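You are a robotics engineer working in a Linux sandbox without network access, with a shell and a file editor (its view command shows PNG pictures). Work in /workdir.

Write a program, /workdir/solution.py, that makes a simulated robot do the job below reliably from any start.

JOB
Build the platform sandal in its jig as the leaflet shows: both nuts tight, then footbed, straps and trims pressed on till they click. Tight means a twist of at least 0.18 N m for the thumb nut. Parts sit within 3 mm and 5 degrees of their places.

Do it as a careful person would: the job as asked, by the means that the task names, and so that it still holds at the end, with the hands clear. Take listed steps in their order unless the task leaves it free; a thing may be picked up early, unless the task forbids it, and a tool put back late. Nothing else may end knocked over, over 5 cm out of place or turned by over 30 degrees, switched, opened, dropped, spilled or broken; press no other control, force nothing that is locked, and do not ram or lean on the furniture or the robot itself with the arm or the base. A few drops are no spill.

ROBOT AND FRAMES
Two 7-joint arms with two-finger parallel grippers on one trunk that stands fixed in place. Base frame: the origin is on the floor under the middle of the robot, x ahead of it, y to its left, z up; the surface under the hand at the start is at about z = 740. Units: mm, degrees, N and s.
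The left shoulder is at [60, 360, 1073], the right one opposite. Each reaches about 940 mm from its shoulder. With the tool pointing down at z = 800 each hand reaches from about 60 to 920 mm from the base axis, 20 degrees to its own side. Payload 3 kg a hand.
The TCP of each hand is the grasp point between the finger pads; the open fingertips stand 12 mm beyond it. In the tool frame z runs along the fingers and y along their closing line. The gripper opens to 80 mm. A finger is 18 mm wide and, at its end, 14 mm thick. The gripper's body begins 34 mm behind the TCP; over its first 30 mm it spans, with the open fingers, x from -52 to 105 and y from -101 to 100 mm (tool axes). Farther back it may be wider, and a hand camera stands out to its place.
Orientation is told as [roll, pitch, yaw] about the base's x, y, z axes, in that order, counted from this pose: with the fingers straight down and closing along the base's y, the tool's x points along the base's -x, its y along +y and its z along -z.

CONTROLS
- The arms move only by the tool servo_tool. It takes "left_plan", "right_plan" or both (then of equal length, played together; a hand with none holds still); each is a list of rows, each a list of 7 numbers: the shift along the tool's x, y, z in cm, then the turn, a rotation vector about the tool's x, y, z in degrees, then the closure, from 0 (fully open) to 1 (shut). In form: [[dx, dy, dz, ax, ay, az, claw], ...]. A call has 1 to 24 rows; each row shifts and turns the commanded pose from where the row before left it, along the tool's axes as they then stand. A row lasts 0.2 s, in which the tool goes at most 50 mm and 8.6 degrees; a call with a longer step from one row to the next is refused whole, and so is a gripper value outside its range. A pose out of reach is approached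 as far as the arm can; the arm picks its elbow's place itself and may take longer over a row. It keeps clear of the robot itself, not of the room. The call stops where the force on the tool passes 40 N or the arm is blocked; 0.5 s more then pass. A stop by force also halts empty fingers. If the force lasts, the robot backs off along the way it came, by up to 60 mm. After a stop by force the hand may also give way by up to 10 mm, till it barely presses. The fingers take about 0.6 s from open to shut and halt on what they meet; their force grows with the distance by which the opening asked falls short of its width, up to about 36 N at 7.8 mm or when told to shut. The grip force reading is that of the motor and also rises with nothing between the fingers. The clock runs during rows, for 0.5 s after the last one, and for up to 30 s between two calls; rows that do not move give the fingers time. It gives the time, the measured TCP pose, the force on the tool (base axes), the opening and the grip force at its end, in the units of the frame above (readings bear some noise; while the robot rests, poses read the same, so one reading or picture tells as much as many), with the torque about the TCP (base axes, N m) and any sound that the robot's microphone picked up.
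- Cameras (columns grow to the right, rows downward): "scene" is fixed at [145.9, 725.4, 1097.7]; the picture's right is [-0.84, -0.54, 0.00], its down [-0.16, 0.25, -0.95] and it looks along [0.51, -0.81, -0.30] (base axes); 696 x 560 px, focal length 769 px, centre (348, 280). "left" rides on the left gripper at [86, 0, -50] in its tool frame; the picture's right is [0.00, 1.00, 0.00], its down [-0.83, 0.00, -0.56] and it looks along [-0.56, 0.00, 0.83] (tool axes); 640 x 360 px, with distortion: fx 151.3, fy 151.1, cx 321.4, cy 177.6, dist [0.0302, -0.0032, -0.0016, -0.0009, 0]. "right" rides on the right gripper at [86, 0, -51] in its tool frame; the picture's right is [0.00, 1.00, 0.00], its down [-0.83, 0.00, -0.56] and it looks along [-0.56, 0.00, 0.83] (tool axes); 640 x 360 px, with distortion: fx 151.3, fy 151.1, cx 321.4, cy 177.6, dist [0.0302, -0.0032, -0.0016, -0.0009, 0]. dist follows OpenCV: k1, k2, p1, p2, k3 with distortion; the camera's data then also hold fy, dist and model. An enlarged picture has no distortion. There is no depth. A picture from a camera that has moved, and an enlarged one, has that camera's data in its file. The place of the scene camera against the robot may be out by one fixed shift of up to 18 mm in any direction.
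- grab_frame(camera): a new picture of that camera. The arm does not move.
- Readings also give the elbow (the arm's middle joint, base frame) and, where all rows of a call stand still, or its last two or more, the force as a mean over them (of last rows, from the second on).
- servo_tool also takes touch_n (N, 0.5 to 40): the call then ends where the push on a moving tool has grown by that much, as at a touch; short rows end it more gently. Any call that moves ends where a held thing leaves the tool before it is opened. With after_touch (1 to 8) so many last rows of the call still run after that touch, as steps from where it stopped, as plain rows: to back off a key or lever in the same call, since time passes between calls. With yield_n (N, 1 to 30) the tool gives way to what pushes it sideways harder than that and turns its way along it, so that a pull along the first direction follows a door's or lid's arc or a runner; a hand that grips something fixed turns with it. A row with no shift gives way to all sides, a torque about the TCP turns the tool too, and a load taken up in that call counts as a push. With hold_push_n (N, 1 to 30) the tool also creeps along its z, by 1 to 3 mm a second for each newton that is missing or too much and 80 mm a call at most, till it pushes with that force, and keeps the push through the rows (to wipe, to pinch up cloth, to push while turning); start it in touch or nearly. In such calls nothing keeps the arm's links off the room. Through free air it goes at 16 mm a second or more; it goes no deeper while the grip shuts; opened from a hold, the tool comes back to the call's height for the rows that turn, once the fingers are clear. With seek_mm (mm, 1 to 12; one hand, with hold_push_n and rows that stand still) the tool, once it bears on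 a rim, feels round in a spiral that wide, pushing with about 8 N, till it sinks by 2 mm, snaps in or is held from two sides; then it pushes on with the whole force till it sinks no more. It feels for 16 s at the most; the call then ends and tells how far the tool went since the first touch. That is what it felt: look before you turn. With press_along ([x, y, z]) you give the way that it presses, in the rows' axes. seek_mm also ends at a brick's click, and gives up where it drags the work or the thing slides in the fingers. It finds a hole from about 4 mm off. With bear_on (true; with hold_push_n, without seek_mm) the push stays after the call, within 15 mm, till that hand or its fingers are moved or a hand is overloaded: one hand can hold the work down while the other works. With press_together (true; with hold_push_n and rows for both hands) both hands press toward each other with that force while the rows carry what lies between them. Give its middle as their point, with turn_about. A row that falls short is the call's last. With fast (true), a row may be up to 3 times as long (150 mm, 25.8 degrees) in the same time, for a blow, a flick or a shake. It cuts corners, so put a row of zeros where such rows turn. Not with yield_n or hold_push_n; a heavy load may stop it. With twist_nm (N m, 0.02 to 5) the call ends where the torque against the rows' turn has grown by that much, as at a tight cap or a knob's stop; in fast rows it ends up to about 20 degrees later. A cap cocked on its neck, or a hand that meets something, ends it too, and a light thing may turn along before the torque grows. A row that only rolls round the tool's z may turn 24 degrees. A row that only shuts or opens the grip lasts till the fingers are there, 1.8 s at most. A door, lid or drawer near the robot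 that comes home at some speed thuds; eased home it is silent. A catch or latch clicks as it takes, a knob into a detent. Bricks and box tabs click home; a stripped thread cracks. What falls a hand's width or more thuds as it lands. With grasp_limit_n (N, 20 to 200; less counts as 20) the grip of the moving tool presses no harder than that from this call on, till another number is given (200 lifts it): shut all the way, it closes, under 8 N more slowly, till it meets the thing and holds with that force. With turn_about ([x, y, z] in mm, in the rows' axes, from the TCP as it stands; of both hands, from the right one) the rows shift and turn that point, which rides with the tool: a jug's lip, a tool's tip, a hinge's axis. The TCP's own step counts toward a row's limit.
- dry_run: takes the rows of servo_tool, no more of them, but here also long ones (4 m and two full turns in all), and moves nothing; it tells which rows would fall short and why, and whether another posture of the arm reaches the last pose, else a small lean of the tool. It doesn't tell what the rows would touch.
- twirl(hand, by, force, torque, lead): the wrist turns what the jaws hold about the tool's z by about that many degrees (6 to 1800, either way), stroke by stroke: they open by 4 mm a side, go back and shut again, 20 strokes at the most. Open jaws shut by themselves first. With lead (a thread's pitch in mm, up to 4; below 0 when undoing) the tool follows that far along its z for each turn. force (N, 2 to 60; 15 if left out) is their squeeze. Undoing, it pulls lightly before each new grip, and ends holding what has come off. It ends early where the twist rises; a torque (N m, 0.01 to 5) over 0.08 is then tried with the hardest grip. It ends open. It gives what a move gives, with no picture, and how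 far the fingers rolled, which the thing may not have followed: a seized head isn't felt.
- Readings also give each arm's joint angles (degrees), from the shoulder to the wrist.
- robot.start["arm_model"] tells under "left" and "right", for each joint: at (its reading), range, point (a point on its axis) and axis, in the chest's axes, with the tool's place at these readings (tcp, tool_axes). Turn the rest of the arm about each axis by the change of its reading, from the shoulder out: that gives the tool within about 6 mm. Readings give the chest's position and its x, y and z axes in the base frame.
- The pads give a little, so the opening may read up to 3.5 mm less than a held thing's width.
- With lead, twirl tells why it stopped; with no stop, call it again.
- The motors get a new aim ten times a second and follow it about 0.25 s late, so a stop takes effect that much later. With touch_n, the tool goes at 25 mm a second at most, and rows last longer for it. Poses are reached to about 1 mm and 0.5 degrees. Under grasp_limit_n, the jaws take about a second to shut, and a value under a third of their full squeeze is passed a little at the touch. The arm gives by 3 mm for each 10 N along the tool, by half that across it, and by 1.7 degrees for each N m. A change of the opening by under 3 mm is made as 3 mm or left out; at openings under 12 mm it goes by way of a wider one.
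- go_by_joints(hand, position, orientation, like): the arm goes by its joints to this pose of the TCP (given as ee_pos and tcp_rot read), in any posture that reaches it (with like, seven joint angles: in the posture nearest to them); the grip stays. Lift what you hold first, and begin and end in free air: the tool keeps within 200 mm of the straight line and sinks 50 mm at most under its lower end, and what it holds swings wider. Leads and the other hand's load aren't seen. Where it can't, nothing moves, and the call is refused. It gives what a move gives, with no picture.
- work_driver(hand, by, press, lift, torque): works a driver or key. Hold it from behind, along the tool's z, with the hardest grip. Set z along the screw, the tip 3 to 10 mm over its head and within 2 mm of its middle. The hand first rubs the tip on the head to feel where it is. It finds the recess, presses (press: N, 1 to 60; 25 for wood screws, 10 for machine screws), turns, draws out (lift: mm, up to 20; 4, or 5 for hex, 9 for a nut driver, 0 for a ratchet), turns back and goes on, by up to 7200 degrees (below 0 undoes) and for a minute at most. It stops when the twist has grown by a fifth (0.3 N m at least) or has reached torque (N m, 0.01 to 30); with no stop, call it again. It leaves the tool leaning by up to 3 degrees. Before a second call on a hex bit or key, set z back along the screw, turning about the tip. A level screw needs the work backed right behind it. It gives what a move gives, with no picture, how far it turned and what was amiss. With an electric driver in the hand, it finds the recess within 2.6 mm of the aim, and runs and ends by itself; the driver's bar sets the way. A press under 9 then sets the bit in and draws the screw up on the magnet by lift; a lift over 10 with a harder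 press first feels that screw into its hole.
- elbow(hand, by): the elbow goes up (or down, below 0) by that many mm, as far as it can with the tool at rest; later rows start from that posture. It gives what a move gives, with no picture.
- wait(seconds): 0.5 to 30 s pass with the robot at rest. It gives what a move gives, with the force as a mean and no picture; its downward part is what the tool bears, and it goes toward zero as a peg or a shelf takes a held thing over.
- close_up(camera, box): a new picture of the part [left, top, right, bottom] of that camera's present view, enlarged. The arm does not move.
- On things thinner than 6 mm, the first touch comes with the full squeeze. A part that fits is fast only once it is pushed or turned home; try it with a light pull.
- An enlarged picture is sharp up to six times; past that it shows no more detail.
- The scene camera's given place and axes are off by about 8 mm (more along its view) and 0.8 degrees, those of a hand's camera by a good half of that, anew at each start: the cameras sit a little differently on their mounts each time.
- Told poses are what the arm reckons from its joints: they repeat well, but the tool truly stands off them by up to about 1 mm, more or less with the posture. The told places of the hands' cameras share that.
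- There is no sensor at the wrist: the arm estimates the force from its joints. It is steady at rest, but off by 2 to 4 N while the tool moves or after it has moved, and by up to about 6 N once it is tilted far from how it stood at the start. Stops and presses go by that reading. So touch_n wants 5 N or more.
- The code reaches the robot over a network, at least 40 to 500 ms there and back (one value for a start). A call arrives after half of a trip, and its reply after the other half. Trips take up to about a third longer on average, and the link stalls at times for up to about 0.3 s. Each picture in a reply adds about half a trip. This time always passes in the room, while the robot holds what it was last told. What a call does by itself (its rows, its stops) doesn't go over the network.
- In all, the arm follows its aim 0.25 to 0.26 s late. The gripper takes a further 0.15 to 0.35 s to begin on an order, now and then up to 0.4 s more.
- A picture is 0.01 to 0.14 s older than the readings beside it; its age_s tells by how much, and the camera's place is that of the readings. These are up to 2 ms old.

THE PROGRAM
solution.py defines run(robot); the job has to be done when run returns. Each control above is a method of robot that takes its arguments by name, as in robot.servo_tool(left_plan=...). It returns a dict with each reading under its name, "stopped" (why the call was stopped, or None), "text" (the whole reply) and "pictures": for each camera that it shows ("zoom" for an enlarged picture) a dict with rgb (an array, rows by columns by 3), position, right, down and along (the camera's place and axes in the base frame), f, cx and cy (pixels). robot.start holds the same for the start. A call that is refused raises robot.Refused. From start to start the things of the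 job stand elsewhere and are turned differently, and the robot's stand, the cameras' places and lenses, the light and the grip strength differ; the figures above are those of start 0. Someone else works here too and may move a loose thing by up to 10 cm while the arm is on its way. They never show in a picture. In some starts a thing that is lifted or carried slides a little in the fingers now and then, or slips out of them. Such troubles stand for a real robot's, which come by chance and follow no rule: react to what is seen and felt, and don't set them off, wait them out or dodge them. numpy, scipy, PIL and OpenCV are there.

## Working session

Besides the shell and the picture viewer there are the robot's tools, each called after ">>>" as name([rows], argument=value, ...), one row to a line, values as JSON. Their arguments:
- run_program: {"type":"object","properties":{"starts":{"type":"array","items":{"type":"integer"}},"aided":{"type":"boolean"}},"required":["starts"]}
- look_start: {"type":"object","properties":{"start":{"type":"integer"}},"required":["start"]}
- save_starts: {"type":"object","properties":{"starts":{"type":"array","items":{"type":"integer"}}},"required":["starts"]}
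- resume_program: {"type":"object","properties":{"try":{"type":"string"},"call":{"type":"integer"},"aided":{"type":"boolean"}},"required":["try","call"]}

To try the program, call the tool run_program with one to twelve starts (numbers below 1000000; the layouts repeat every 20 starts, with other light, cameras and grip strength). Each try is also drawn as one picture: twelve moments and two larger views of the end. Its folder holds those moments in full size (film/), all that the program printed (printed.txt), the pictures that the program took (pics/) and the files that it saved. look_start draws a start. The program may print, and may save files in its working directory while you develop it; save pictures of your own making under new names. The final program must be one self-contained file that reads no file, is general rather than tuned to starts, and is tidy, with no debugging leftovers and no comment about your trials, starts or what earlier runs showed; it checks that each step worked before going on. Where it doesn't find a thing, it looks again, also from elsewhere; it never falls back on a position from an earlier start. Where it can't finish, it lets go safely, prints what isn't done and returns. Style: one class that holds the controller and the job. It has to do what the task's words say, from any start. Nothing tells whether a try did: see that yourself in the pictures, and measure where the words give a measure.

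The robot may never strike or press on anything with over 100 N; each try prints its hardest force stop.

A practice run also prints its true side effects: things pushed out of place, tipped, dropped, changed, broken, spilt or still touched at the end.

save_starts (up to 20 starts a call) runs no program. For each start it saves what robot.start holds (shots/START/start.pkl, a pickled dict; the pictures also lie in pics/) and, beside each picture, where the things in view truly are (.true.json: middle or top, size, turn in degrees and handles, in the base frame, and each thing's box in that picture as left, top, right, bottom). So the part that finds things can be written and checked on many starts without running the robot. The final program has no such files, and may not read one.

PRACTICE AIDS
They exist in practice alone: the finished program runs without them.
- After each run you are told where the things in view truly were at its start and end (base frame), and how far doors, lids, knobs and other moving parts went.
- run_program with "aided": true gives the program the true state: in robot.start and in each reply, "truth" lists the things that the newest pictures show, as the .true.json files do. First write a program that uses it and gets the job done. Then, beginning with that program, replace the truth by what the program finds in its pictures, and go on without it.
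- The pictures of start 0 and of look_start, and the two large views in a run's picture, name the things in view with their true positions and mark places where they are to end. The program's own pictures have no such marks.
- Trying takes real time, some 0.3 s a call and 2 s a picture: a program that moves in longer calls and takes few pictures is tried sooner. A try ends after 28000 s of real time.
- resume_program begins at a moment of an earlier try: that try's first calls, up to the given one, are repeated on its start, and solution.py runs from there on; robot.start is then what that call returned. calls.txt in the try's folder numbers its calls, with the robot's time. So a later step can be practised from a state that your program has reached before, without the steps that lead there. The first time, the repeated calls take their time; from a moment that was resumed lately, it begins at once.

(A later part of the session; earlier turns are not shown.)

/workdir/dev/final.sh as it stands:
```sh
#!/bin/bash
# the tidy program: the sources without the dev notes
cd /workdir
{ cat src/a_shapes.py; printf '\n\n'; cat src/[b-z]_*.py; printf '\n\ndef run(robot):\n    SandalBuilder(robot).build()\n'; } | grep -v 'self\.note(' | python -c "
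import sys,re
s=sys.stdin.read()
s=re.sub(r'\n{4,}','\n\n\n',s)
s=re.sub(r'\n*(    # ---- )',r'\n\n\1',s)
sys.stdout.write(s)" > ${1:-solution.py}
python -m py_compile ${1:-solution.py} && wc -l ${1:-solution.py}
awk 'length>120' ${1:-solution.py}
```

```bash
cd /workdir; cat src/f_plan.py
```

```text
    # ---- Keeping clear ----

    def level(self):
        return TABLE + BOARD if self.board is None else self.board[2, 3]

    def ground(self, points, overhang=0.0):
        """The height of the board or the table under the points."""
        if self.board is None:
            return np.full(points.shape[:-1], self.level())
        local = (points[..., :2] - self.board[:2, 3]) @ self.board[:2, :2]
        low, high = np.transpose([BOARD_X, BOARD_Y])
        return self.level() - BOARD * (np.maximum(low - local, local - high).max(axis=-1) > overhang)

    def grounded(self, pose):
        """The pose on the board that lies under this one."""
        return frame([*pose[:2, 3], self.level()], [0, 0, heading(pose[:3, 0])])

    def cloud(self, kind, pose):
        return placed(pose, self.shapes[kind].cloud)

    def seat(self, step, yaw=0):
        return self.sandal @ frame((step.x, 0, step.z), (0, 0, yaw))

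    def sandal_solids(self, steps=None):
        """Clouds of the sandal's parts, as it stands or after so many steps."""
        if self.sandal is None:
            return []
        studs = [np.vstack([at_height(ring(4, 8, x), z) for z in np.linspace(OUTSOLE, STUD_TOP, 15)]) for x in STUDS]
        return ([placed(self.sandal, stud) for stud in studs] + [self.cloud("outsole", self.sandal)]
                + [self.cloud(step.kind, self.seat(step)) for step in STEPS[:steps or self.done]])

    def obstacles(self, but=None):
        return np.vstack([self.room, *self.sandal_solids(),
                          *(self.cloud(part.kind, part.pose) for part in self.parts if part is not but)])

    @staticmethod
    def distance(pose, boxes, cloud, most=30.0):
        """How far the cloud's points keep from boxes in the pose's frame, up to `most`."""
        local = placed(inverse(pose), cloud)
        near = (local > boxes[:, 0].min(axis=0) - most) & (local < boxes[:, 1].max(axis=0) + most)
        local = local[near.all(axis=1)].T
        outside = np.maximum(boxes[:, 0, :, None] - local, local - boxes[:, 1, :, None])
        return outside.max(axis=1).min(initial=most)

    def clearance(self, hand, tool, gap, cloud, load=None):
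        """The room round a hand and its load; that over the ground, which is well known, counts more."""
        boxes = hand_boxes(gap)
        hub = at_height(WRIST_OFFSET / 2 * unit(placed(inverse(tool), self.shoulder[hand])[:2]), -WRIST)
        x, y, z = (placed(inverse(tool), cloud[cloud[:, 2] > self.level() + 30]) - hub).T
        wrist = np.hypot(np.maximum(np.hypot(x, y) - WRIST_SWEEP, 0), z).min(initial=np.inf)
        room = min(self.distance(tool, boxes, cloud), wrist - WRIST_RADIUS)
        points = placed(tool, boxes[:, CORNERS, (0, 1, 2)].reshape(-1, 3))
        if load:
            room = min(room, self.distance(tool @ load.pose, self.shapes[load.kind].box[None], cloud))
            points = np.vstack([points, self.cloud(load.kind, tool @ load.pose)])
        return min(room, 4 * (points[:, 2] - self.ground(points)).min())

    def effort(self, hand, tool, gap, cloud):
        """How awkward it is to bring the hand to this pose and away again; infinite if it can't be done."""
        if tool[2, 2] > -0.57 or any(arm == hand and all(np.less(apart(tool, pose), (130, 20)))
                                     for arm, pose in self.barred):
            return np.inf
        strain = max(self.strain(hand, pose) for pose in (tool, backed(tool, 100), raised(tool, 110)))
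        room = 12.0
        for pose in (tool, *(backed(tool, d) for d in (15, 35, 65, 100)), *(raised(tool, h) for h in (20, 50, 100))):
            if strain > 1 or room < 1.5:
                return np.inf
            room = min(room, self.clearance(hand, pose, gap, cloud))
        return 10 / max(room, 0.1) + strain ** 4 + slant(tool) / 40

    def travel(self, hand, goal):
        """Goes to the goal over whatever is in the way, and no higher than need be."""
        start, cloud = self.aim[hand], self.obstacles()

        def room(pose):
            return self.clearance(hand, pose, 80 * (1 - self.claw[hand]), cloud, self.load[hand])

        needed = np.clip(room(goal) - 0.5, 4.0, 14.5)
        for height in min(start[2, 3], goal[2, 3]) + np.arange(0, 300, 25):
            up, over = (raised(pose, max(height - pose[2, 3], 0)) for pose in (start, goal))
            if all(room(pose) > needed for pose in self.through(hand, [over], up, stride=15)):
                break
        self.move(hand, up, over, goal)

    def wound(self, hand):
        """Whether the arm has drifted far from the posture in which its joints have room to all sides."""
        angles = self.state[f"{hand}_joint angles"]
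        return abs(angles[2]) > 50 or abs(angles[4]) > 100

    def park(self, hand):
        spot = frame(self.shoulder[hand] + np.multiply(PARK, (1, SIDES[hand], 1)), DOWN)
        if apart(self.aim[hand], spot)[0] > 10:
            self.travel(hand, spot)
        if self.wound(hand):
            self.call("go_by_joints", hand=hand, position=self.state[f"{hand}_ee_pos"],
                      orientation=self.state[f"{hand}_tcp_rot"], like=UPRIGHT)
            self.aim[hand] = self.pose(hand)

    def make_way(self, hand):
        """Takes the other arm aside, and unwinds this one."""
        for each in SIDES:
            if each != hand or self.wound(hand):
                self.park(each)

    def look_from(self, hand, point, distance, attitudes):
        """Takes the camera to look at a point, in the first of the attitudes that the arm can take."""
        self.make_way(hand)
        for attitude in attitudes:
            pose = self.viewpoint(hand, point, distance, self.attitude(hand, point, *attitude))
            if (self.strain(hand, pose) < 1 and self.clearance(hand, pose, 80, self.obstacles()) > 10
                    and self.can_follow(hand, [pose])):
                return self.travel(hand, pose)
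        raise Trouble(f"the {hand} camera can't get a view")

    # ---- Choosing how to take a part ----

    def holds(self, pose, grips, cloud):
        """The easiest ways for each hand to take a part where it lies."""
        found = []
        for hand in SIDES:
            rated = [SimpleNamespace(hand=hand, grip=grip, cost=self.effort(hand, pose @ grip.pose, grip.gap, cloud))
                     for grip in grips]
            found += best_first(rated)[:12]
        return found

    def plans(self, holds, seats, cloud):
        """The ways, best first, of taking a part with one of the holds and putting it on one of the seats."""
        return best_first([
            SimpleNamespace(hand=hold.hand, grip=hold.grip, seat=seat,
                            cost=hold.cost + self.effort(hold.hand, seat @ hold.grip.pose, hold.grip.gap, cloud))
            for hold in holds for seat in seats])

    def direct_plans(self, part, pose):
        """Ways of taking a part, if it lay so, straight to the next seat for its kind."""
        step = next(step for step in STEPS[self.done:] if step.kind == part.kind)
        seats = [self.seat(step, yaw) for yaw in range(0, 360, self.shapes[step.kind].period)]
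        others = self.obstacles(but=part)
        grips = [grip for grip in self.grips[part.kind] if grip.final]
        return self.plans(self.holds(pose, grips, np.vstack([others, self.cloud(part.kind, pose)])), seats, others)

    def spare_seats(self, part):
        """For each free spot, the nearest on the board first, the poses in which a part could lie there."""
        box = self.shapes[part.kind].box[None]
        tilts = [(0, 90, 0), (0, -90, 0), (0, 0, 0)] if part.kind in STRAPS else [(0, 0, 0)]
        rests = [frame(rotation=(0, 0, yaw)) @ self.resting(part.kind, turn(tilt))
                 for tilt in tilts for yaw in range(0, 360, 90 if part.kind in SOLES else 30)]
        others = self.obstacles(but=part)
        keep_off = [(others[others[:, 2] > self.level()], 40)]
        keep_off += [(self.cloud(sole.kind, sole.pose), 100)
                     for sole in self.parts if sole.kind in SOLES and sole is not part]
        spots = [self.board @ frame((side * x, y, z)) for side in (1, -1) for x, y, z in SPARE_SPOTS]
        for spot in sorted(spots, key=lambda spot: (-round(spot[2, 3]), apart(spot, part.pose)[0])):
            yield [spot @ rest for rest in rests
                   if all(self.distance(spot @ rest, box, cloud, room) >= room for cloud, room in keep_off)]

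    def plans_aside(self, part):
        """Ways of moving a part to a spot from which it can go straight to its seat."""
        others = self.obstacles(but=part)
        holds = self.holds(part.pose, self.grips[part.kind], self.obstacles())
        for spares in self.spare_seats(part) if holds else ():
            plans, found = self.plans(holds, spares, others), []
            for spare in spares:
                ways = [plan for plan in plans if plan.seat is spare][:2]
                onward = ways and self.direct_plans(part, spare)
                for plan in ways if onward else ():
                    plan.cost += onward[0].cost
                    found.append(plan)
            yield from best_first(found)[:4]

    def drag_ends(self, part):
        """Where a flat part could be drawn without meeting what is fixed: the best few places to take it from."""
        cloud, middle = self.cloud(part.kind, part.pose), self.middle(part)
        fixed = [*self.sandal_solids(), *(placed(self.board, corners(box)) for box in (*FIXTURES, LEAFLET))]
        if self.ground(middle) < self.level():
            fixed.append(placed(self.board, at_height(oblong(*BOARD_X, *BOARD_Y), 0)))
        loose = [self.cloud(other.kind, other.pose) for other in self.parts if other is not part]
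        rest, ends = self.resting(part.kind, turn([0, 0, heading(part.pose[:3, 0])])), []
        lengths = (60, 90, 130, 180) if part.kind in SOLES else (30, 60, 90)
        for way, length in itertools.product(at_height(ring(1), 0), lengths):
            gaps = plan_gaps(cloud, fixed + loose, np.linspace(0, length, 10)[:, None] * way)
            met = gaps.min(axis=0) < np.minimum(gaps[0], 5) - 1.5
            spot = middle + length * way
            if not met[:len(fixed)].any() and all(abs(placed(inverse(self.board), spot)[:2]) < (420, 205)):
                cramped = np.clip(100 - gaps[-1, :len(fixed)].min(), 0, None) + np.clip(30 - gaps[-1], 0, 30).sum()
                ends.append(SimpleNamespace(pose=frame([*spot[:2], self.ground(spot)]) @ rest, way=length * way,
                                            cost=length / 90 + cramped / 20 + 2 * met.sum()))
        ends, others = best_first(ends)[:30], self.obstacles(but=part)
        grips = [grip for grip in self.grips[part.kind] if grip.final]
        for end in ends:        # a part lags behind the fingers, so it should be handy a little short of the end
            end.cost += min([30, *(hold.cost for hold in self.holds(frame(-0.2 * end.way) @ end.pose, grips, others))])
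        return [end.pose for end in best_first(ends)[:6]]

    def drag_plans(self, part):
        """Ways of drawing a flat part to a better place, pressing on it where it lies lowest."""
        model, others, ends = self.shapes[part.kind], self.obstacles(but=part), self.drag_ends(part)
        spots = SOLE_SPOTS if part.kind in SOLES else [(0, 0)]
        for spot in sorted(spots, key=lambda spot: round(part.pose[2, :2] @ spot / 8)):
            holds = self.holds(part.pose, drag_grips(part.kind, model, spot), others)
            for end in ends:
                touch = (*spot, model.face)
                seat = frame(placed(end, touch) - placed(part.pose, touch)) @ part.pose
                for plan in self.plans(holds, [seat], others)[:3]:
                    path = self.between(plan.hand, part.pose @ plan.grip.pose, seat @ plan.grip.pose, stride=12)
                    if all(self.clearance(plan.hand, tool, plan.grip.gap, others) > 1.5 for tool in path):
                        yield SimpleNamespace(**vars(plan), end=end)

    def blockers(self, part):
        """The loose parts that stand in the way of a hand that would take this one."""
        model = self.shapes[part.kind]
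        grips = self.grips[part.kind] + (drag_grips(part.kind, model, SOLE_SPOTS[0]) if part.kind in SOLES else [])
        for hold in best_first(self.holds(part.pose, grips, np.vstack([self.room, *self.sandal_solids()]))):
            tools = [backed(part.pose @ hold.grip.pose, distance) for distance in (0, 35)]
            for other in [other for other in self.parts if other is not part]:
                cloud = self.cloud(other.kind, other.pose)
                if min(self.clearance(hold.hand, tool, hold.grip.gap, cloud) for tool in tools) < 3:
                    yield other

    def first_sound(self, part, plans):
        """The first of the plans that the arm says it can follow."""
        for plan in itertools.islice(plans, 12):
            self.make_way(plan.hand)
            pick, place = part.pose @ plan.grip.pose, plan.seat @ plan.grip.pose
            if self.can_follow(plan.hand, [backed(pick, 100), pick, raised(pick, 100), raised(place, 110), place]):
                return plan
        return None
```

```bash
cd /workdir; cat src/g_job.py
```

```text
    # ---- Handling parts ----

    def reach_for(self, part, plan):
        """Brings the open hand to the part, looking on the way; gives up if the part lies elsewhere."""
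        hand, goal = plan.hand, part.pose @ plan.grip.pose
        self.claw[hand] = 1 - plan.grip.gap / 80
        for distance, go in ((100, self.travel), (45, self.move)):
            go(hand, backed(goal, distance))
            self.inspect(hand, part)
            shift, angle = apart(goal, part.pose @ plan.grip.pose)
            if shift > 7 or angle > 12:
                self.move(hand, backed(goal, 100))
                return False
            goal = part.pose @ plan.grip.pose
        if self.feel(hand, goal, 10) and apart(self.aim[hand], goal)[0] > 3:
            self.move(hand, backed(self.aim[hand], 80))
            raise Trouble(f"the hand met something on its way to the {part.kind}")
        return True

    def take(self, part, plan):
        """Shuts the fingers on the part and lifts it."""
        hand, width = plan.hand, plan.grip.width
        self.set_gap(hand, 0)
        if not 0.75 * width - 4 < self.gap(hand) < width + 4:
            self.let_go(hand, plan.grip.gap)
            raise Trouble(f"the fingers missed the {part.kind}")
        self.parts = [other for other in self.parts if other is not part]
        self.load[hand] = SimpleNamespace(kind=part.kind, pose=inverse(plan.grip.pose), gap=plan.grip.gap,
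                                          width=self.gap(hand), source=self.aim[hand])
        self.move(hand, raised(self.aim[hand], 30), stride=15)
        self.check_load(hand)

    def check_load(self, hand):
        """Sees how the part sits between the fingers."""
        load = self.load[hand]
        view = self.shoot(hand, self.cloud(load.kind, self.pose(hand) @ load.pose), margin=12)
        self.check_hold(hand)

        def tried(x=0, z=0, rotation=(0, 0, 0), tipping=6.0):
            guess = view.tool @ frame((x, 0, z), rotation) @ load.pose
            return self.fit([view], load.kind, guess, (3, 1, 3, 2, tipping, 2), about=view.tool)

        pose, quality = tried(tipping=6.0 if load.kind in SOLES else 0.3)      # only a long part shows its tilt well
        if quality < 0.76:
            rotations = [(0, 0, 0), (0, 12, 0), (0, -12, 0)] + [(0, 0, 15), (0, 0, -15)] * (load.kind == "daisy")
            slid = best_fit(itertools.starmap(tried, itertools.product((-6, 0, 6), (0, 6), rotations)))
            pose, quality = slid if slid[1] > quality + 0.12 else (pose, quality)
        if quality < 0.3:
            raise Trouble(f"the {load.kind} is not in the fingers as it should be")
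        load.pose = inverse(view.tool) @ pose

    def let_go(self, hand, gap):
        self.set_gap(hand, gap)
        self.load[hand] = None
        self.move(hand, backed(self.aim[hand], 100), stride=25)

    def set_down(self, hand, goal):
        """Lays the held part on the board, with the tool at the goal or where the part touches."""
        load = self.load[hand]
        self.travel(hand, raised(goal, 40))
        self.feel(hand, raised(goal, -1), 6)
        self.let_go(hand, load.gap)

    def drag(self, part, plan):
        """Draws a part over the board with the fingertips that rest on it."""
        hand, way = plan.hand, (plan.seat - part.pose)[:3, 3] * (1, 1, 0)
        self.feel(hand, raised(self.aim[hand], -8), 5)
        self.push(hand, self.between(hand, self.aim[hand], frame(way) @ self.aim[hand], stride=3.5), 6)
        self.move(hand, raised(self.aim[hand], 100))
        part.pose = frame(-0.1 * way) @ plan.end
        self.inspect(hand, part, doubt=20 + 0.2 * np.linalg.norm(way))

    def shift(self, part):
        """Moves a part to where it is easier to take; tells whether there was a way to try."""
        if plan := self.first_sound(part, self.plans_aside(part)):
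            if self.reach_for(part, plan):
                self.take(part, plan)
                self.set_down(plan.hand, plan.seat @ plan.grip.pose)
                self.parts.append(SimpleNamespace(kind=part.kind, pose=plan.seat))
        elif part.kind not in STRAPS and (plan := self.first_sound(part, self.drag_plans(part))):
            if self.reach_for(part, plan):
                self.drag(part, plan)
        return bool(plan)

    def fetch(self, kind):
        """Gets a part into a hand so that it can go on its seat, first moving it or its neighbours if need be."""
        for _ in range(8):
            parts = sorted((part for part in self.parts if part.kind == kind),
                           key=lambda part: apart(part.pose, self.sandal)[0])
            if not parts:
                raise Trouble(f"no {kind} was found")
            for part in parts:
                if plan := self.first_sound(part, self.direct_plans(part, part.pose)):
                    if self.reach_for(part, plan):
                        self.take(part, plan)
                        return plan
                    break
            else:
                if not any(self.shift(part) for part in itertools.chain(parts, self.blockers(parts[0]))):
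                    break
        raise Trouble(f"no hand can take the {kind} where it lies")

    def hemmed_in(self, part):
        """Whether the sandal will have grown into the way of the hand when it is this part's turn."""
        its_turn = max(index for index, step in enumerate(STEPS) if step.kind == part.kind)
        grips = [grip for grip in self.grips[part.kind] if grip.final or part.kind in STRAPS]
        cloud = np.vstack([self.room, *self.sandal_solids(its_turn), self.cloud(part.kind, part.pose)])
        return not any(hold.cost < 6 for hold in self.holds(part.pose, grips, cloud))

    def clear_round(self):
        """Moves the parts away that the growing sandal would hem in."""
        for part in [part for part in self.parts if part.kind not in (*SOLES, STEPS[self.done].kind)]:
            if self.hemmed_in(part):
                self.shift(part)

    # ---- Fitting parts to the sandal ----

    def sight(self, hand, kind, pose, spread):
        """Fits a part that is on the sandal, near the given pose, to a new picture."""
        view = self.shoot(hand, self.cloud(kind, pose))
        if load := self.load[hand]:
            self.blank(view, [self.cloud(load.kind, view.tool @ load.pose)])
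        spins = (0, 15, -15) if kind == "daisy" else (0,)
        pose, quality = best_fit(self.fit([view], kind, pose @ frame(rotation=(0, 0, spin)), spread) for spin in spins)
        return pose, quality * self.colour_match(view, kind, pose) if kind in SOLES else quality

    def sight_seat(self, hand, step, seat):
        """Where a seat is, by a look at what bears it."""
        if step.kind in TRIMS:
            expected = self.seat(step)
            pose, quality = self.sight(hand, "plate", expected, (2, 2, 0.2, 0.1, 0.1, 0.01))
        else:
            expected = self.seat(self.top_sole(self.done))
            pose, quality = self.sight(hand, self.top_sole(self.done).kind, expected, (2, 2, 1.5, 0.3, 0.3, 1.5))
        seen = pose @ inverse(expected) @ frame(self.seat(step)[:3, 3], seat[:3, :3])
        return frame(seen[:3, 3], [0, 0, heading(seen[:3, 0])]) if quality > 0.4 else seat

    @staticmethod
    def top_sole(steps):
        return [step for step in STEPS[:steps] if step.kind in SOLES][-1]

    def lower(self, hand, step, seat):
        """Lowers the held part into its guide till it bears; where it misses, lifts it and tries beside that.

        It never rubs sideways, which would tip the tall sandal out of its jig.
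        """
        load, top = self.load[hand], step.rise
        for count, hop in enumerate(HOPS):
            if count % 8 == 0 and step.kind not in SOLES:
                self.travel(hand, raised(seat @ inverse(load.pose), 100))
                seat = self.sight_seat(hand, step, seat)
            self.travel(hand, raised(seat @ inverse(load.pose), step.rise + 15))
            self.check_load(hand)
            goal = frame(hop) @ seat @ inverse(load.pose)
            if self.clearance(hand, raised(goal, 3), load.width + 4, self.obstacles()) < 0.5:
                raise Trouble(f"the {step.kind} has slid too far in the fingers")
            self.move(hand, raised(goal, step.rise + 7), raised(goal, step.rise + 4), stride=6)
            for force in (6, 9):        # a touch far too early may be no more than the arm's own friction
                self.feel(hand, raised(goal, max(step.rise - 12, -2)), force, stride=4)
                height = self.pose(hand)[2, 3] - goal[2, 3]
                if height < step.rise + 2:
                    break
            self.note("   hop", count, goal[:3, :3].T @ hop, goal[:3, :3].T @ (self.pose(hand)[:3, 3] - goal[:3, 3] + hop) , round(height, 1), self.clicked)
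            self.check_hold(hand)
            if height > step.rise + 4 and count > 2:
                break
            top = np.clip(height, top, step.rise + 1.5)
            if self.clicked or height < top - step.sink and (step.fixing != "stack" or self.slide_home(hand, goal)):
                return
            self.move(hand, raised(goal, step.rise + 7), stride=8)
        raise Trouble(f"the {step.kind} would not go onto its seat")

    def slide_home(self, hand, goal):
        """Slides a layer down the studs; tells whether it got to the goal without being forced."""
        if self.force(hand) > 8 or "limit" in self.feel(hand, raised(goal, -2), 14, stride=3):
            return False
        return self.force(hand) < 14 and self.pose(hand)[2, 3] - goal[2, 3] < 2.5

    def press(self, hand):
        """Presses down, harder and harder, till there is a click or the fingers slide."""
        start = self.pose(hand)[2, 3]
        for force in (12, 20, 26, 30, 30):
            if not self.clicked and self.pose(hand)[2, 3] > start - 8:
                self.push(hand, [self.aim[hand]] * 8, force)
                self.note("   press", force, self.pose(hand)[2, 3] - start, self.state[f"{hand}_ft_force"], self.state.get("heard"))
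        if not self.clicked and self.pose(hand)[2, 3] > start - 8:
            self.play(hand, [raised(self.aim[hand], -1), *[raised(self.aim[hand], -2)] * 8])
        self.ease(hand)

    def sound_hold(self, pose, grips, failing):
        """A plan that brings a hand to one of these grips on a part that stays where it is."""
        cloud = self.obstacles()
        plan = self.first_sound(SimpleNamespace(pose=pose), self.plans(self.holds(pose, grips, cloud), [pose], cloud))
        if not plan:
            raise Trouble(failing)
        return plan

    def press_on(self, step, pose):
        """Presses a part that sits at this pose down onto its seat with shut fingers."""
        top = (-30 if step.kind in SOLES else 0, 0, self.shapes[step.kind].top + TIP + 2)
        grips = [grip(top, turn([0, 0, yaw])[0], -UP, 0) for yaw in range(0, 360, 30)]
        seat = self.seat(step)
        plan = self.sound_hold(seat, grips, f"no hand can press on the {step.kind}")
        hand, tool = plan.hand, seat @ plan.grip.pose
        self.claw[hand] = 1.0
        self.travel(hand, raised(tool, 30 + pose[2, 3] - seat[2, 3]))
        self.feel(hand, raised(tool, -8), 6 if step.fixing == "click" else 15)
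        if step.fixing == "click":
            self.press(hand)
        self.move(hand, raised(tool, 100))
        return hand

    def screw_down(self, hand):
        """Runs the nut between the fingers down its stud and tightens it."""
        self.load[hand] = None
        for _ in range(5):
            stopped = self.call("twirl", hand=hand, by=1800, force=15, torque=0.25, lead=PITCH)["stopped"] or ""
            self.aim[hand], self.claw[hand] = self.pose(hand), 1 - self.gap(hand) / 80
            self.note("   twirl", stopped, self.pose(hand)[:3, 3])
            if "nothing" in stopped:
                raise Trouble("the nut came off its stud")
            if "twist" in stopped and self.tighten(hand):
                return
        raise Trouble("the nut did not get tight")

    def tighten(self, hand):
        """Turns the nut with the hardest grip, at most till the fingers slip round it; tells whether it is tight."""
        point = self.aim[hand][:3, 3]
        self.move(hand, frame(point, self.attitude(hand, point, self.bearing(hand, point) - 45 * SIDES[hand])))
        gap, rest, twists = self.gap(hand), self.state[f"{hand}_ft_torque"][2], [0.0]
        self.set_gap(hand, 0)
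        while len(twists) < 20 and twists[-1] < 0.4 and not twists[-1] < max(twists) > TIGHT:
            self.play(hand, [self.aim[hand] @ frame(rotation=(0, 0, 4))])
            twists.append(self.state[f"{hand}_ft_torque"][2] - rest)
        self.note("   twists", np.round(twists, 2).tolist())
        self.set_gap(hand, gap)
        return max(twists) > TIGHT

    def look_at_seat(self, hand, step, turned=0):
        yaw = self.spelled(hand, self.aim[hand])[5] + turned
        self.look_from(hand, placed(self.seat(step), self.shapes[step.kind].middle), 190,
                       [(yaw + more, lean) for more in (0, 40, -40, 80, -80, 130, -130) for lean in (0, 15, 30)])

    def sits(self, hand, step):
        """Looks whether a part is on its seat, and how the sandal now lies in its jig."""
        middle = frame(self.shapes[step.kind].middle)
        sole = self.top_sole(self.done + 1)
        for turned in (0, 50):
            self.look_at_seat(hand, step, turned)
            pose, quality = self.sight(hand, sole.kind, self.seat(sole), (3, 3, 3, 2, 2, 3))
            shift = apart(pose, self.seat(sole))[0]
            if convincing(sole.kind, quality) and shift < 5 and slant(pose) < 3:
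                self.sandal = toward(self.sandal, self.grounded(pose), 0.25 if shift < 3 else 1.0)
            if sole is not step:
                pose, quality = self.sight(hand, step.kind, self.seat(step), (3, 3, 3, 2, 2, 8))
            shift = apart(pose @ middle, self.seat(step) @ middle)[0]
            if convincing(step.kind, quality) and shift < 4 and slant(pose) < 5:
                return True
        return False

    def finish(self, hand, step):
        """Checks a part that has been put on, after pressing it home if it has not clicked yet."""
        if step.fixing == "click" and not self.clicked and (part := self.perched(hand, step)):
            hand = self.press_on(step, part.pose)
        if step.fixing == "click" and not self.clicked:
            raise Trouble(f"the {step.kind} did not click home")
        if not self.sits(hand, step):
            raise Trouble(f"the {step.kind} does not sit as it should")

    def carry_out(self, step):
        if self.done >= 3:
            self.clear_round()
        plan = self.fetch(step.kind)
        hand = self.fitter = plan.hand
        self.clicked = False
        self.lower(hand, step, plan.seat)
        if step.fixing == "screw":
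            self.screw_down(hand)
        elif step.fixing == "click":
            self.press(hand)
        if step.kind in TRIMS and not self.clicked:     # it would fall off if it were let go
            raise Trouble(f"the {step.kind} did not click home")
        self.let_go(hand, plan.grip.gap)
        self.finish(hand, step)

    # ---- After a mishap ----

    def free_hands(self):
        """Lays back what a hand still holds, and lifts empty fingers clear."""
        for hand in SIDES:
            if self.holding(hand):
                self.move(hand, raised(self.aim[hand], 50), stride=15)
                self.set_down(hand, self.load[hand].source)
            elif self.aim[hand][2, 3] < self.level() + 200:
                self.let_go(hand, min(self.gap(hand) + 10, 80))
            self.load[hand] = None
            self.set_gap(hand, 80)

    def perched(self, hand, step):
        """Looks for the step's part on its guide, above its seat or on it; gives it if it is there."""
        self.look_at_seat(hand, step)
        seat, seen = self.seat(step), []
        for height in np.linspace(0, step.rise, int(step.rise / 6) + 2):
            pose, quality = self.sight(hand, step.kind, raised(seat, height), (3, 3, 4, 4, 4, 8))
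            x, y, z = pose[:3, 3] - seat[:3, 3]
            if convincing(step.kind, quality) and np.hypot(x, y) < 4 and -4 < z < step.rise + 4 and slant(pose) < 10:
                seen.append(SimpleNamespace(kind=step.kind, pose=pose, quality=quality))
        return max(seen, key=lambda part: part.quality, default=None)

    def take_up(self, step):
        """Finishes the step if its part has been left on its guide; tells whether it had."""
        hand = self.fitter
        part = hand and self.perched(hand, step)
        height = part.pose[2, 3] - self.seat(step)[2, 3] if part else None
        if not part or step.fixing == "stack" and height > step.rise - 4:       # it only lies on top of the studs
            return False
        if step.fixing == "screw":
            part.pose = raised(self.seat(step), max(height, 0) + 1)
            grips = [grip for grip in self.grips[step.kind] if grip.final]
            plan = self.sound_hold(part.pose, grips, f"no hand can reach the {step.kind}")
            hand, tool = plan.hand, part.pose @ plan.grip.pose
            self.claw[hand] = 1 - plan.grip.gap / 80
            self.travel(hand, raised(tool, 40))
            self.feel(hand, tool, 8)
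            self.set_gap(hand, 0)
            self.screw_down(hand)
            self.let_go(hand, plan.grip.gap)
        elif step.fixing == "stack":
            hand = self.press_on(step, part.pose)
        self.finish(hand, step)
        return True

    def build(self):
        """Takes the steps in their order, with several tries at each."""
        tries, troubles = 0, Counter()
        while self.done < len(STEPS) and tries < TRIES and ALIKE not in troubles.values():
            try:
                self.attempt(STEPS[self.done], again=tries > 0)
                self.done, self.fitter = self.done + 1, None
                tries, troubles = 0, Counter()
            except (Trouble, self.robot.Refused) as trouble:
                print(f"Step {self.done + 1}: {trouble}.")
                tries += 1
                troubles[str(trouble)] += not isinstance(trouble, Slip)
        self.withdraw()

    def attempt(self, step, again):
        if again:
            self.free_hands()
            if self.take_up(step):
                return
        if not len(self.room):
            self.find_jig()
        if again or not self.surveys:
            self.survey()
        self.carry_out(step)

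    def withdraw(self):
        """Takes the hands clear and tells what is not done."""
        try:
            if self.done < len(STEPS):
                self.free_hands()
            for hand in SIDES:
                self.park(hand)
        except (Trouble, self.robot.Refused) as trouble:
            print(f"The hands are not parked: {trouble}.")
        missing = ", ".join(step.kind for step in STEPS[self.done:])
        print(f"Not fitted: {missing}." if missing else "The sandal is built.")
```

```bash
cd /workdir; cat dev/full.py | head -80; for s in 60 61 65; do echo == $s; grep -n -B14 -A3 "slid too far" runs/029_start$s/notes.txt | cut -c1-220 | head -40; done
```

```text
def run(robot):
    b = Dev(robot)
    try:
        b.build()
    finally:
        b.dump()
== 60
1-0 t0 STEP 0 blue layer 
2-80 t133 survey [('nut', 689, -170, 755, 0.89), ('but', 645, -154, 755, 0.88), ('nut', 688, 11, 755, 0.88), ('dai', 688, -51, 755, 0.84), ('ins', 773, -99, 762, 0.86), ('blu', 655, -370, 756, 0.83), ('toe', 794, -20, 76
3-83 t139   inspect [0.92, 0.92, 0.93, 0.93, 0.93, 0.93] [ 0.   0.2 -0.1] [-0.  -0.   0.2]
4-85 t141   inspect [0.93, 0.93, 0.93, 0.93, 0.93, 0.93] [ 0.2  0.2 -0. ] [-0. -0. -0.]
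5-86 t144   feel 10 False [0.3 0.5 0.4] [-1.9, 0.2, 2.0] None
6-86 t144 take blue layer right w 57 [ 633. -369.  763.   -0.   -0.  180.] cost 4.5
7-89 t148   load q0.90/0.90 [-0.1 -0.3 -0.1] [0.  0.2 0.2] gap 56.5
8-91 t152   load q0.82/0.82 [ 3.5 -0.   0.6] [ 0.2 -1.1 -0.2] gap 56.1
9:91 t152 TROUBLE ['attempt', 'carry_out', 'carry_out', 'lower'] Trouble('the blue layer has slid too far in the fingers')
10-91 t152 STEP 0 blue layer AGAIN
11-93 t156 set_down [ 633. -369.  763.   -0.   -0.  180.]
12-95 t162   feel 6 False [0.4 0.2 1.3] [-1.2, -0.3, 5.2] None
== 61
1-0 t0 STEP 0 blue layer 
2-81 t111 survey [('but', 668, -104, 754, 0.9), ('nut', 690, -170, 754, 0.89), ('nut', 689, 10, 754, 0.87), ('dai', 690, -52, 755, 0.85), ('blu', 656, 210, 755, 0.87), ('blu', 683, 325, 755, 0.86), ('blu', 655, -370, 755
3-84 t114   inspect [0.92, 0.92, 0.92, 0.92, 0.92, 0.92] [ 0.6  1.2 -0. ] [-0. -0.  0.]
4-86 t115   inspect [0.9, 0.9, 0.9, 0.9, 0.89, 0.9] [-0.5 -0.  -0. ] [-0.  -0.  -0.1]
5-87 t118   feel 10 False [-0.6  0.3 -0.3] [0.4, 1.1, 0.3] None
6-87 t118 take blue layer right w 57 [ 633. -369.  763.    0.   -0.  180.] cost 4.6
7-90 t121   load q0.86/0.86 [ 0.3 -0.4 -0.1] [0.2 0.8 0.2] gap 56.4
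8-92 t125   load q0.84/0.84 [ 3.9 -0.1 -0. ] [ 0.2 -1.4  0.1] gap 55.8
9:92 t125 TROUBLE ['attempt', 'carry_out', 'carry_out', 'lower'] Trouble('the blue layer has slid too far in the fingers')
10-92 t125 STEP 0 blue layer AGAIN
11-94 t127 set_down [ 633. -369.  763.    0.   -0.  180.]
12-96 t132   feel 6 False [0.3 0.5 0.8] [0.7, 1.5, 1.4] None
== 65
1-0 t0 STEP 0 blue layer 
2-86 t120 survey [('nut', 727, -258, 755, 0.9), ('but', 739, -207, 755, 0.9), ('nut', 737, -79, 755, 0.89), ('toe', 831, -149, 762, 0.92), ('dai', 740, -152, 755, 0.84), ('blu', 705, 111, 756, 0.83), ('blu', 749, 255, 75
3-89 t122   inspect [0.92, 0.93, 0.93, 0.92, 0.93, 0.93] [-0.7 -0.5 -0. ] [-0.  -0.   0.2]
4-91 t124   inspect [0.92, 0.92, 0.93, 0.92, 0.92, 0.92] [ 0.   0.3 -0. ] [-0. -0.  0.]
5-92 t127   feel 10 False [-0.8  0.   0. ] [1.6, -0.5, 0.6] None
6-92 t127 take blue layer right w 57 [ 683. -469.  763.    0.   -0.  180.] cost 4.9
7-95 t130   load q0.86/0.86 [ 0.2  0.  -0.2] [-0.   0.2  0.2] gap 56.3
8-97 t134   load q0.71/0.87 [4.8 0.2 0.3] [ 0.4 -1.3 -0.4] gap 55.7
9:97 t134 TROUBLE ['attempt', 'carry_out', 'carry_out', 'lower'] Trouble('the blue layer has slid too far in the fingers')
10-97 t134 STEP 0 blue layer AGAIN
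11-99 t136 set_down [ 683. -469.  763.    0.   -0.  180.]
12-101 t142   feel 6 True [ 0.3 -0.3  1.4] [1.6, 0.5, -0.6] None
```

```bash
cd /workdir; cp solution.py dev/devbuild_029.py; bash dev/final.sh; grep -n "note\|truth\|pickle\|open(" solution.py; grep -n -B3 -A2 "# ---- " solution.py | head -80; tail -12 solution.py; python -m pyflakes solution.py 2>&1 | head
```

```text
1587 solution.py
413-        self.surveys = 0
414-        self.clicked = False
415-
416:    # ---- Moving ----
417-
418-    def call(self, control, **arguments):
--
538-            return False
539-        return f"{hand} hand would fall short" not in reply
540-
541:    # ---- Looking ----
542-
543-    def viewpoint(self, hand, point, distance, rotation):
--
623-            keep &= model.crease[index] | (self.sample(body, pixels + 3 * normals) == 0)
624-        return index[keep], pixels[keep], normals[keep]
625-
626:    # ---- Fitting a part's edges to pictures ----
627-
628-    def match(self, view, model, pose, reach):
--
713-        red = np.log(self.sample(self.blurred(match.view, 0.8), line) + 12) @ RED
714-        return red[:, :2].max(axis=1) - red[:, 2]
715-
716:    # ---- Finding the jig ----
717-
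718-    def find_outsole(self):
--
784-            adjust([self.match(view, model, unpack(x)[0], reach) for view in views], (1,))
785-        return unpack(x)[0]
786-
787:    # ---- Finding parts ----
788-
789-    def overhead(self, views, spots, height):
--
991-            raise Trouble(f"the {part.kind} is not where it was")
992-        part.pose = seen.pose
993-
994:    # ---- Keeping clear ----
995-
996-    def level(self):
--
1105-                return self.travel(hand, pose)
1106-        raise Trouble(f"the {hand} camera can't get a view")
1107-
1108:    # ---- Choosing how to take a part ----
1109-
1110-    def holds(self, pose, grips, cloud):
--
1217-                return plan
1218-        return None
1219-
1220:    # ---- Handling parts ----
1221-
1222-    def reach_for(self, part, plan):
--
1332-            if self.hemmed_in(part):
1333-                self.shift(part)
1334-
1335:    # ---- Fitting parts to the sandal ----
1336-
1337-    def sight(self, hand, kind, pose, spread):
--
1498-        self.let_go(hand, plan.grip.gap)
1499-        self.finish(hand, step)
1500-
1501:    # ---- After a mishap ----
1502-
1503-    def free_hands(self):
            if self.done < len(STEPS):
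                self.free_hands()
            for hand in SIDES:
                self.park(hand)
        except (Trouble, self.robot.Refused) as trouble:
            print(f"The hands are not parked: {trouble}.")
        missing = ", ".join(step.kind for step in STEPS[self.done:])
        print(f"Not fitted: {missing}." if missing else "The sandal is built.")


def run(robot):
    SandalBuilder(robot).build()
python3.13: No module named pyflakes
```

```bash
cd /workdir; python - <<'E'
import ast,re,collections
s=open('solution.py').read()
t=ast.parse(s)
names=collections.Counter(re.findall(r'[A-Za-z_][A-Za-z_0-9]*',s))
for n in ast.walk(t):
    if isinstance(n,(ast.FunctionDef,ast.ClassDef)) and names[n.name]<2: print('unused def',n.name)
for n in t.body:
    if isinstance(n,ast.Assign):
        for x in ast.walk(n.targets[0]):
            if isinstance(x,ast.Name) and names[x.id]<2: print('unused const',x.id)
for f in ast.walk(t):
    if isinstance(f,ast.FunctionDef):
        st={x.id for x in ast.walk(f) if isinstance(x,ast.Name) and isinstance(x.ctx,ast.Store)}|{a.arg for a in f.args.args}
        ld={x.id for x in ast.walk(f) if isinstance(x,ast.Name) and isinstance(x.ctx,ast.Load)}
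        u=st-ld-{'_','self'}
        if u: print(f.name,u)
E
md5sum solution.py; cp solution.py dev/final_030.py
```

```text
unused def run
unused def __init__
1103b36487c3ec5a80f339607f5d0b0c  solution.py
```

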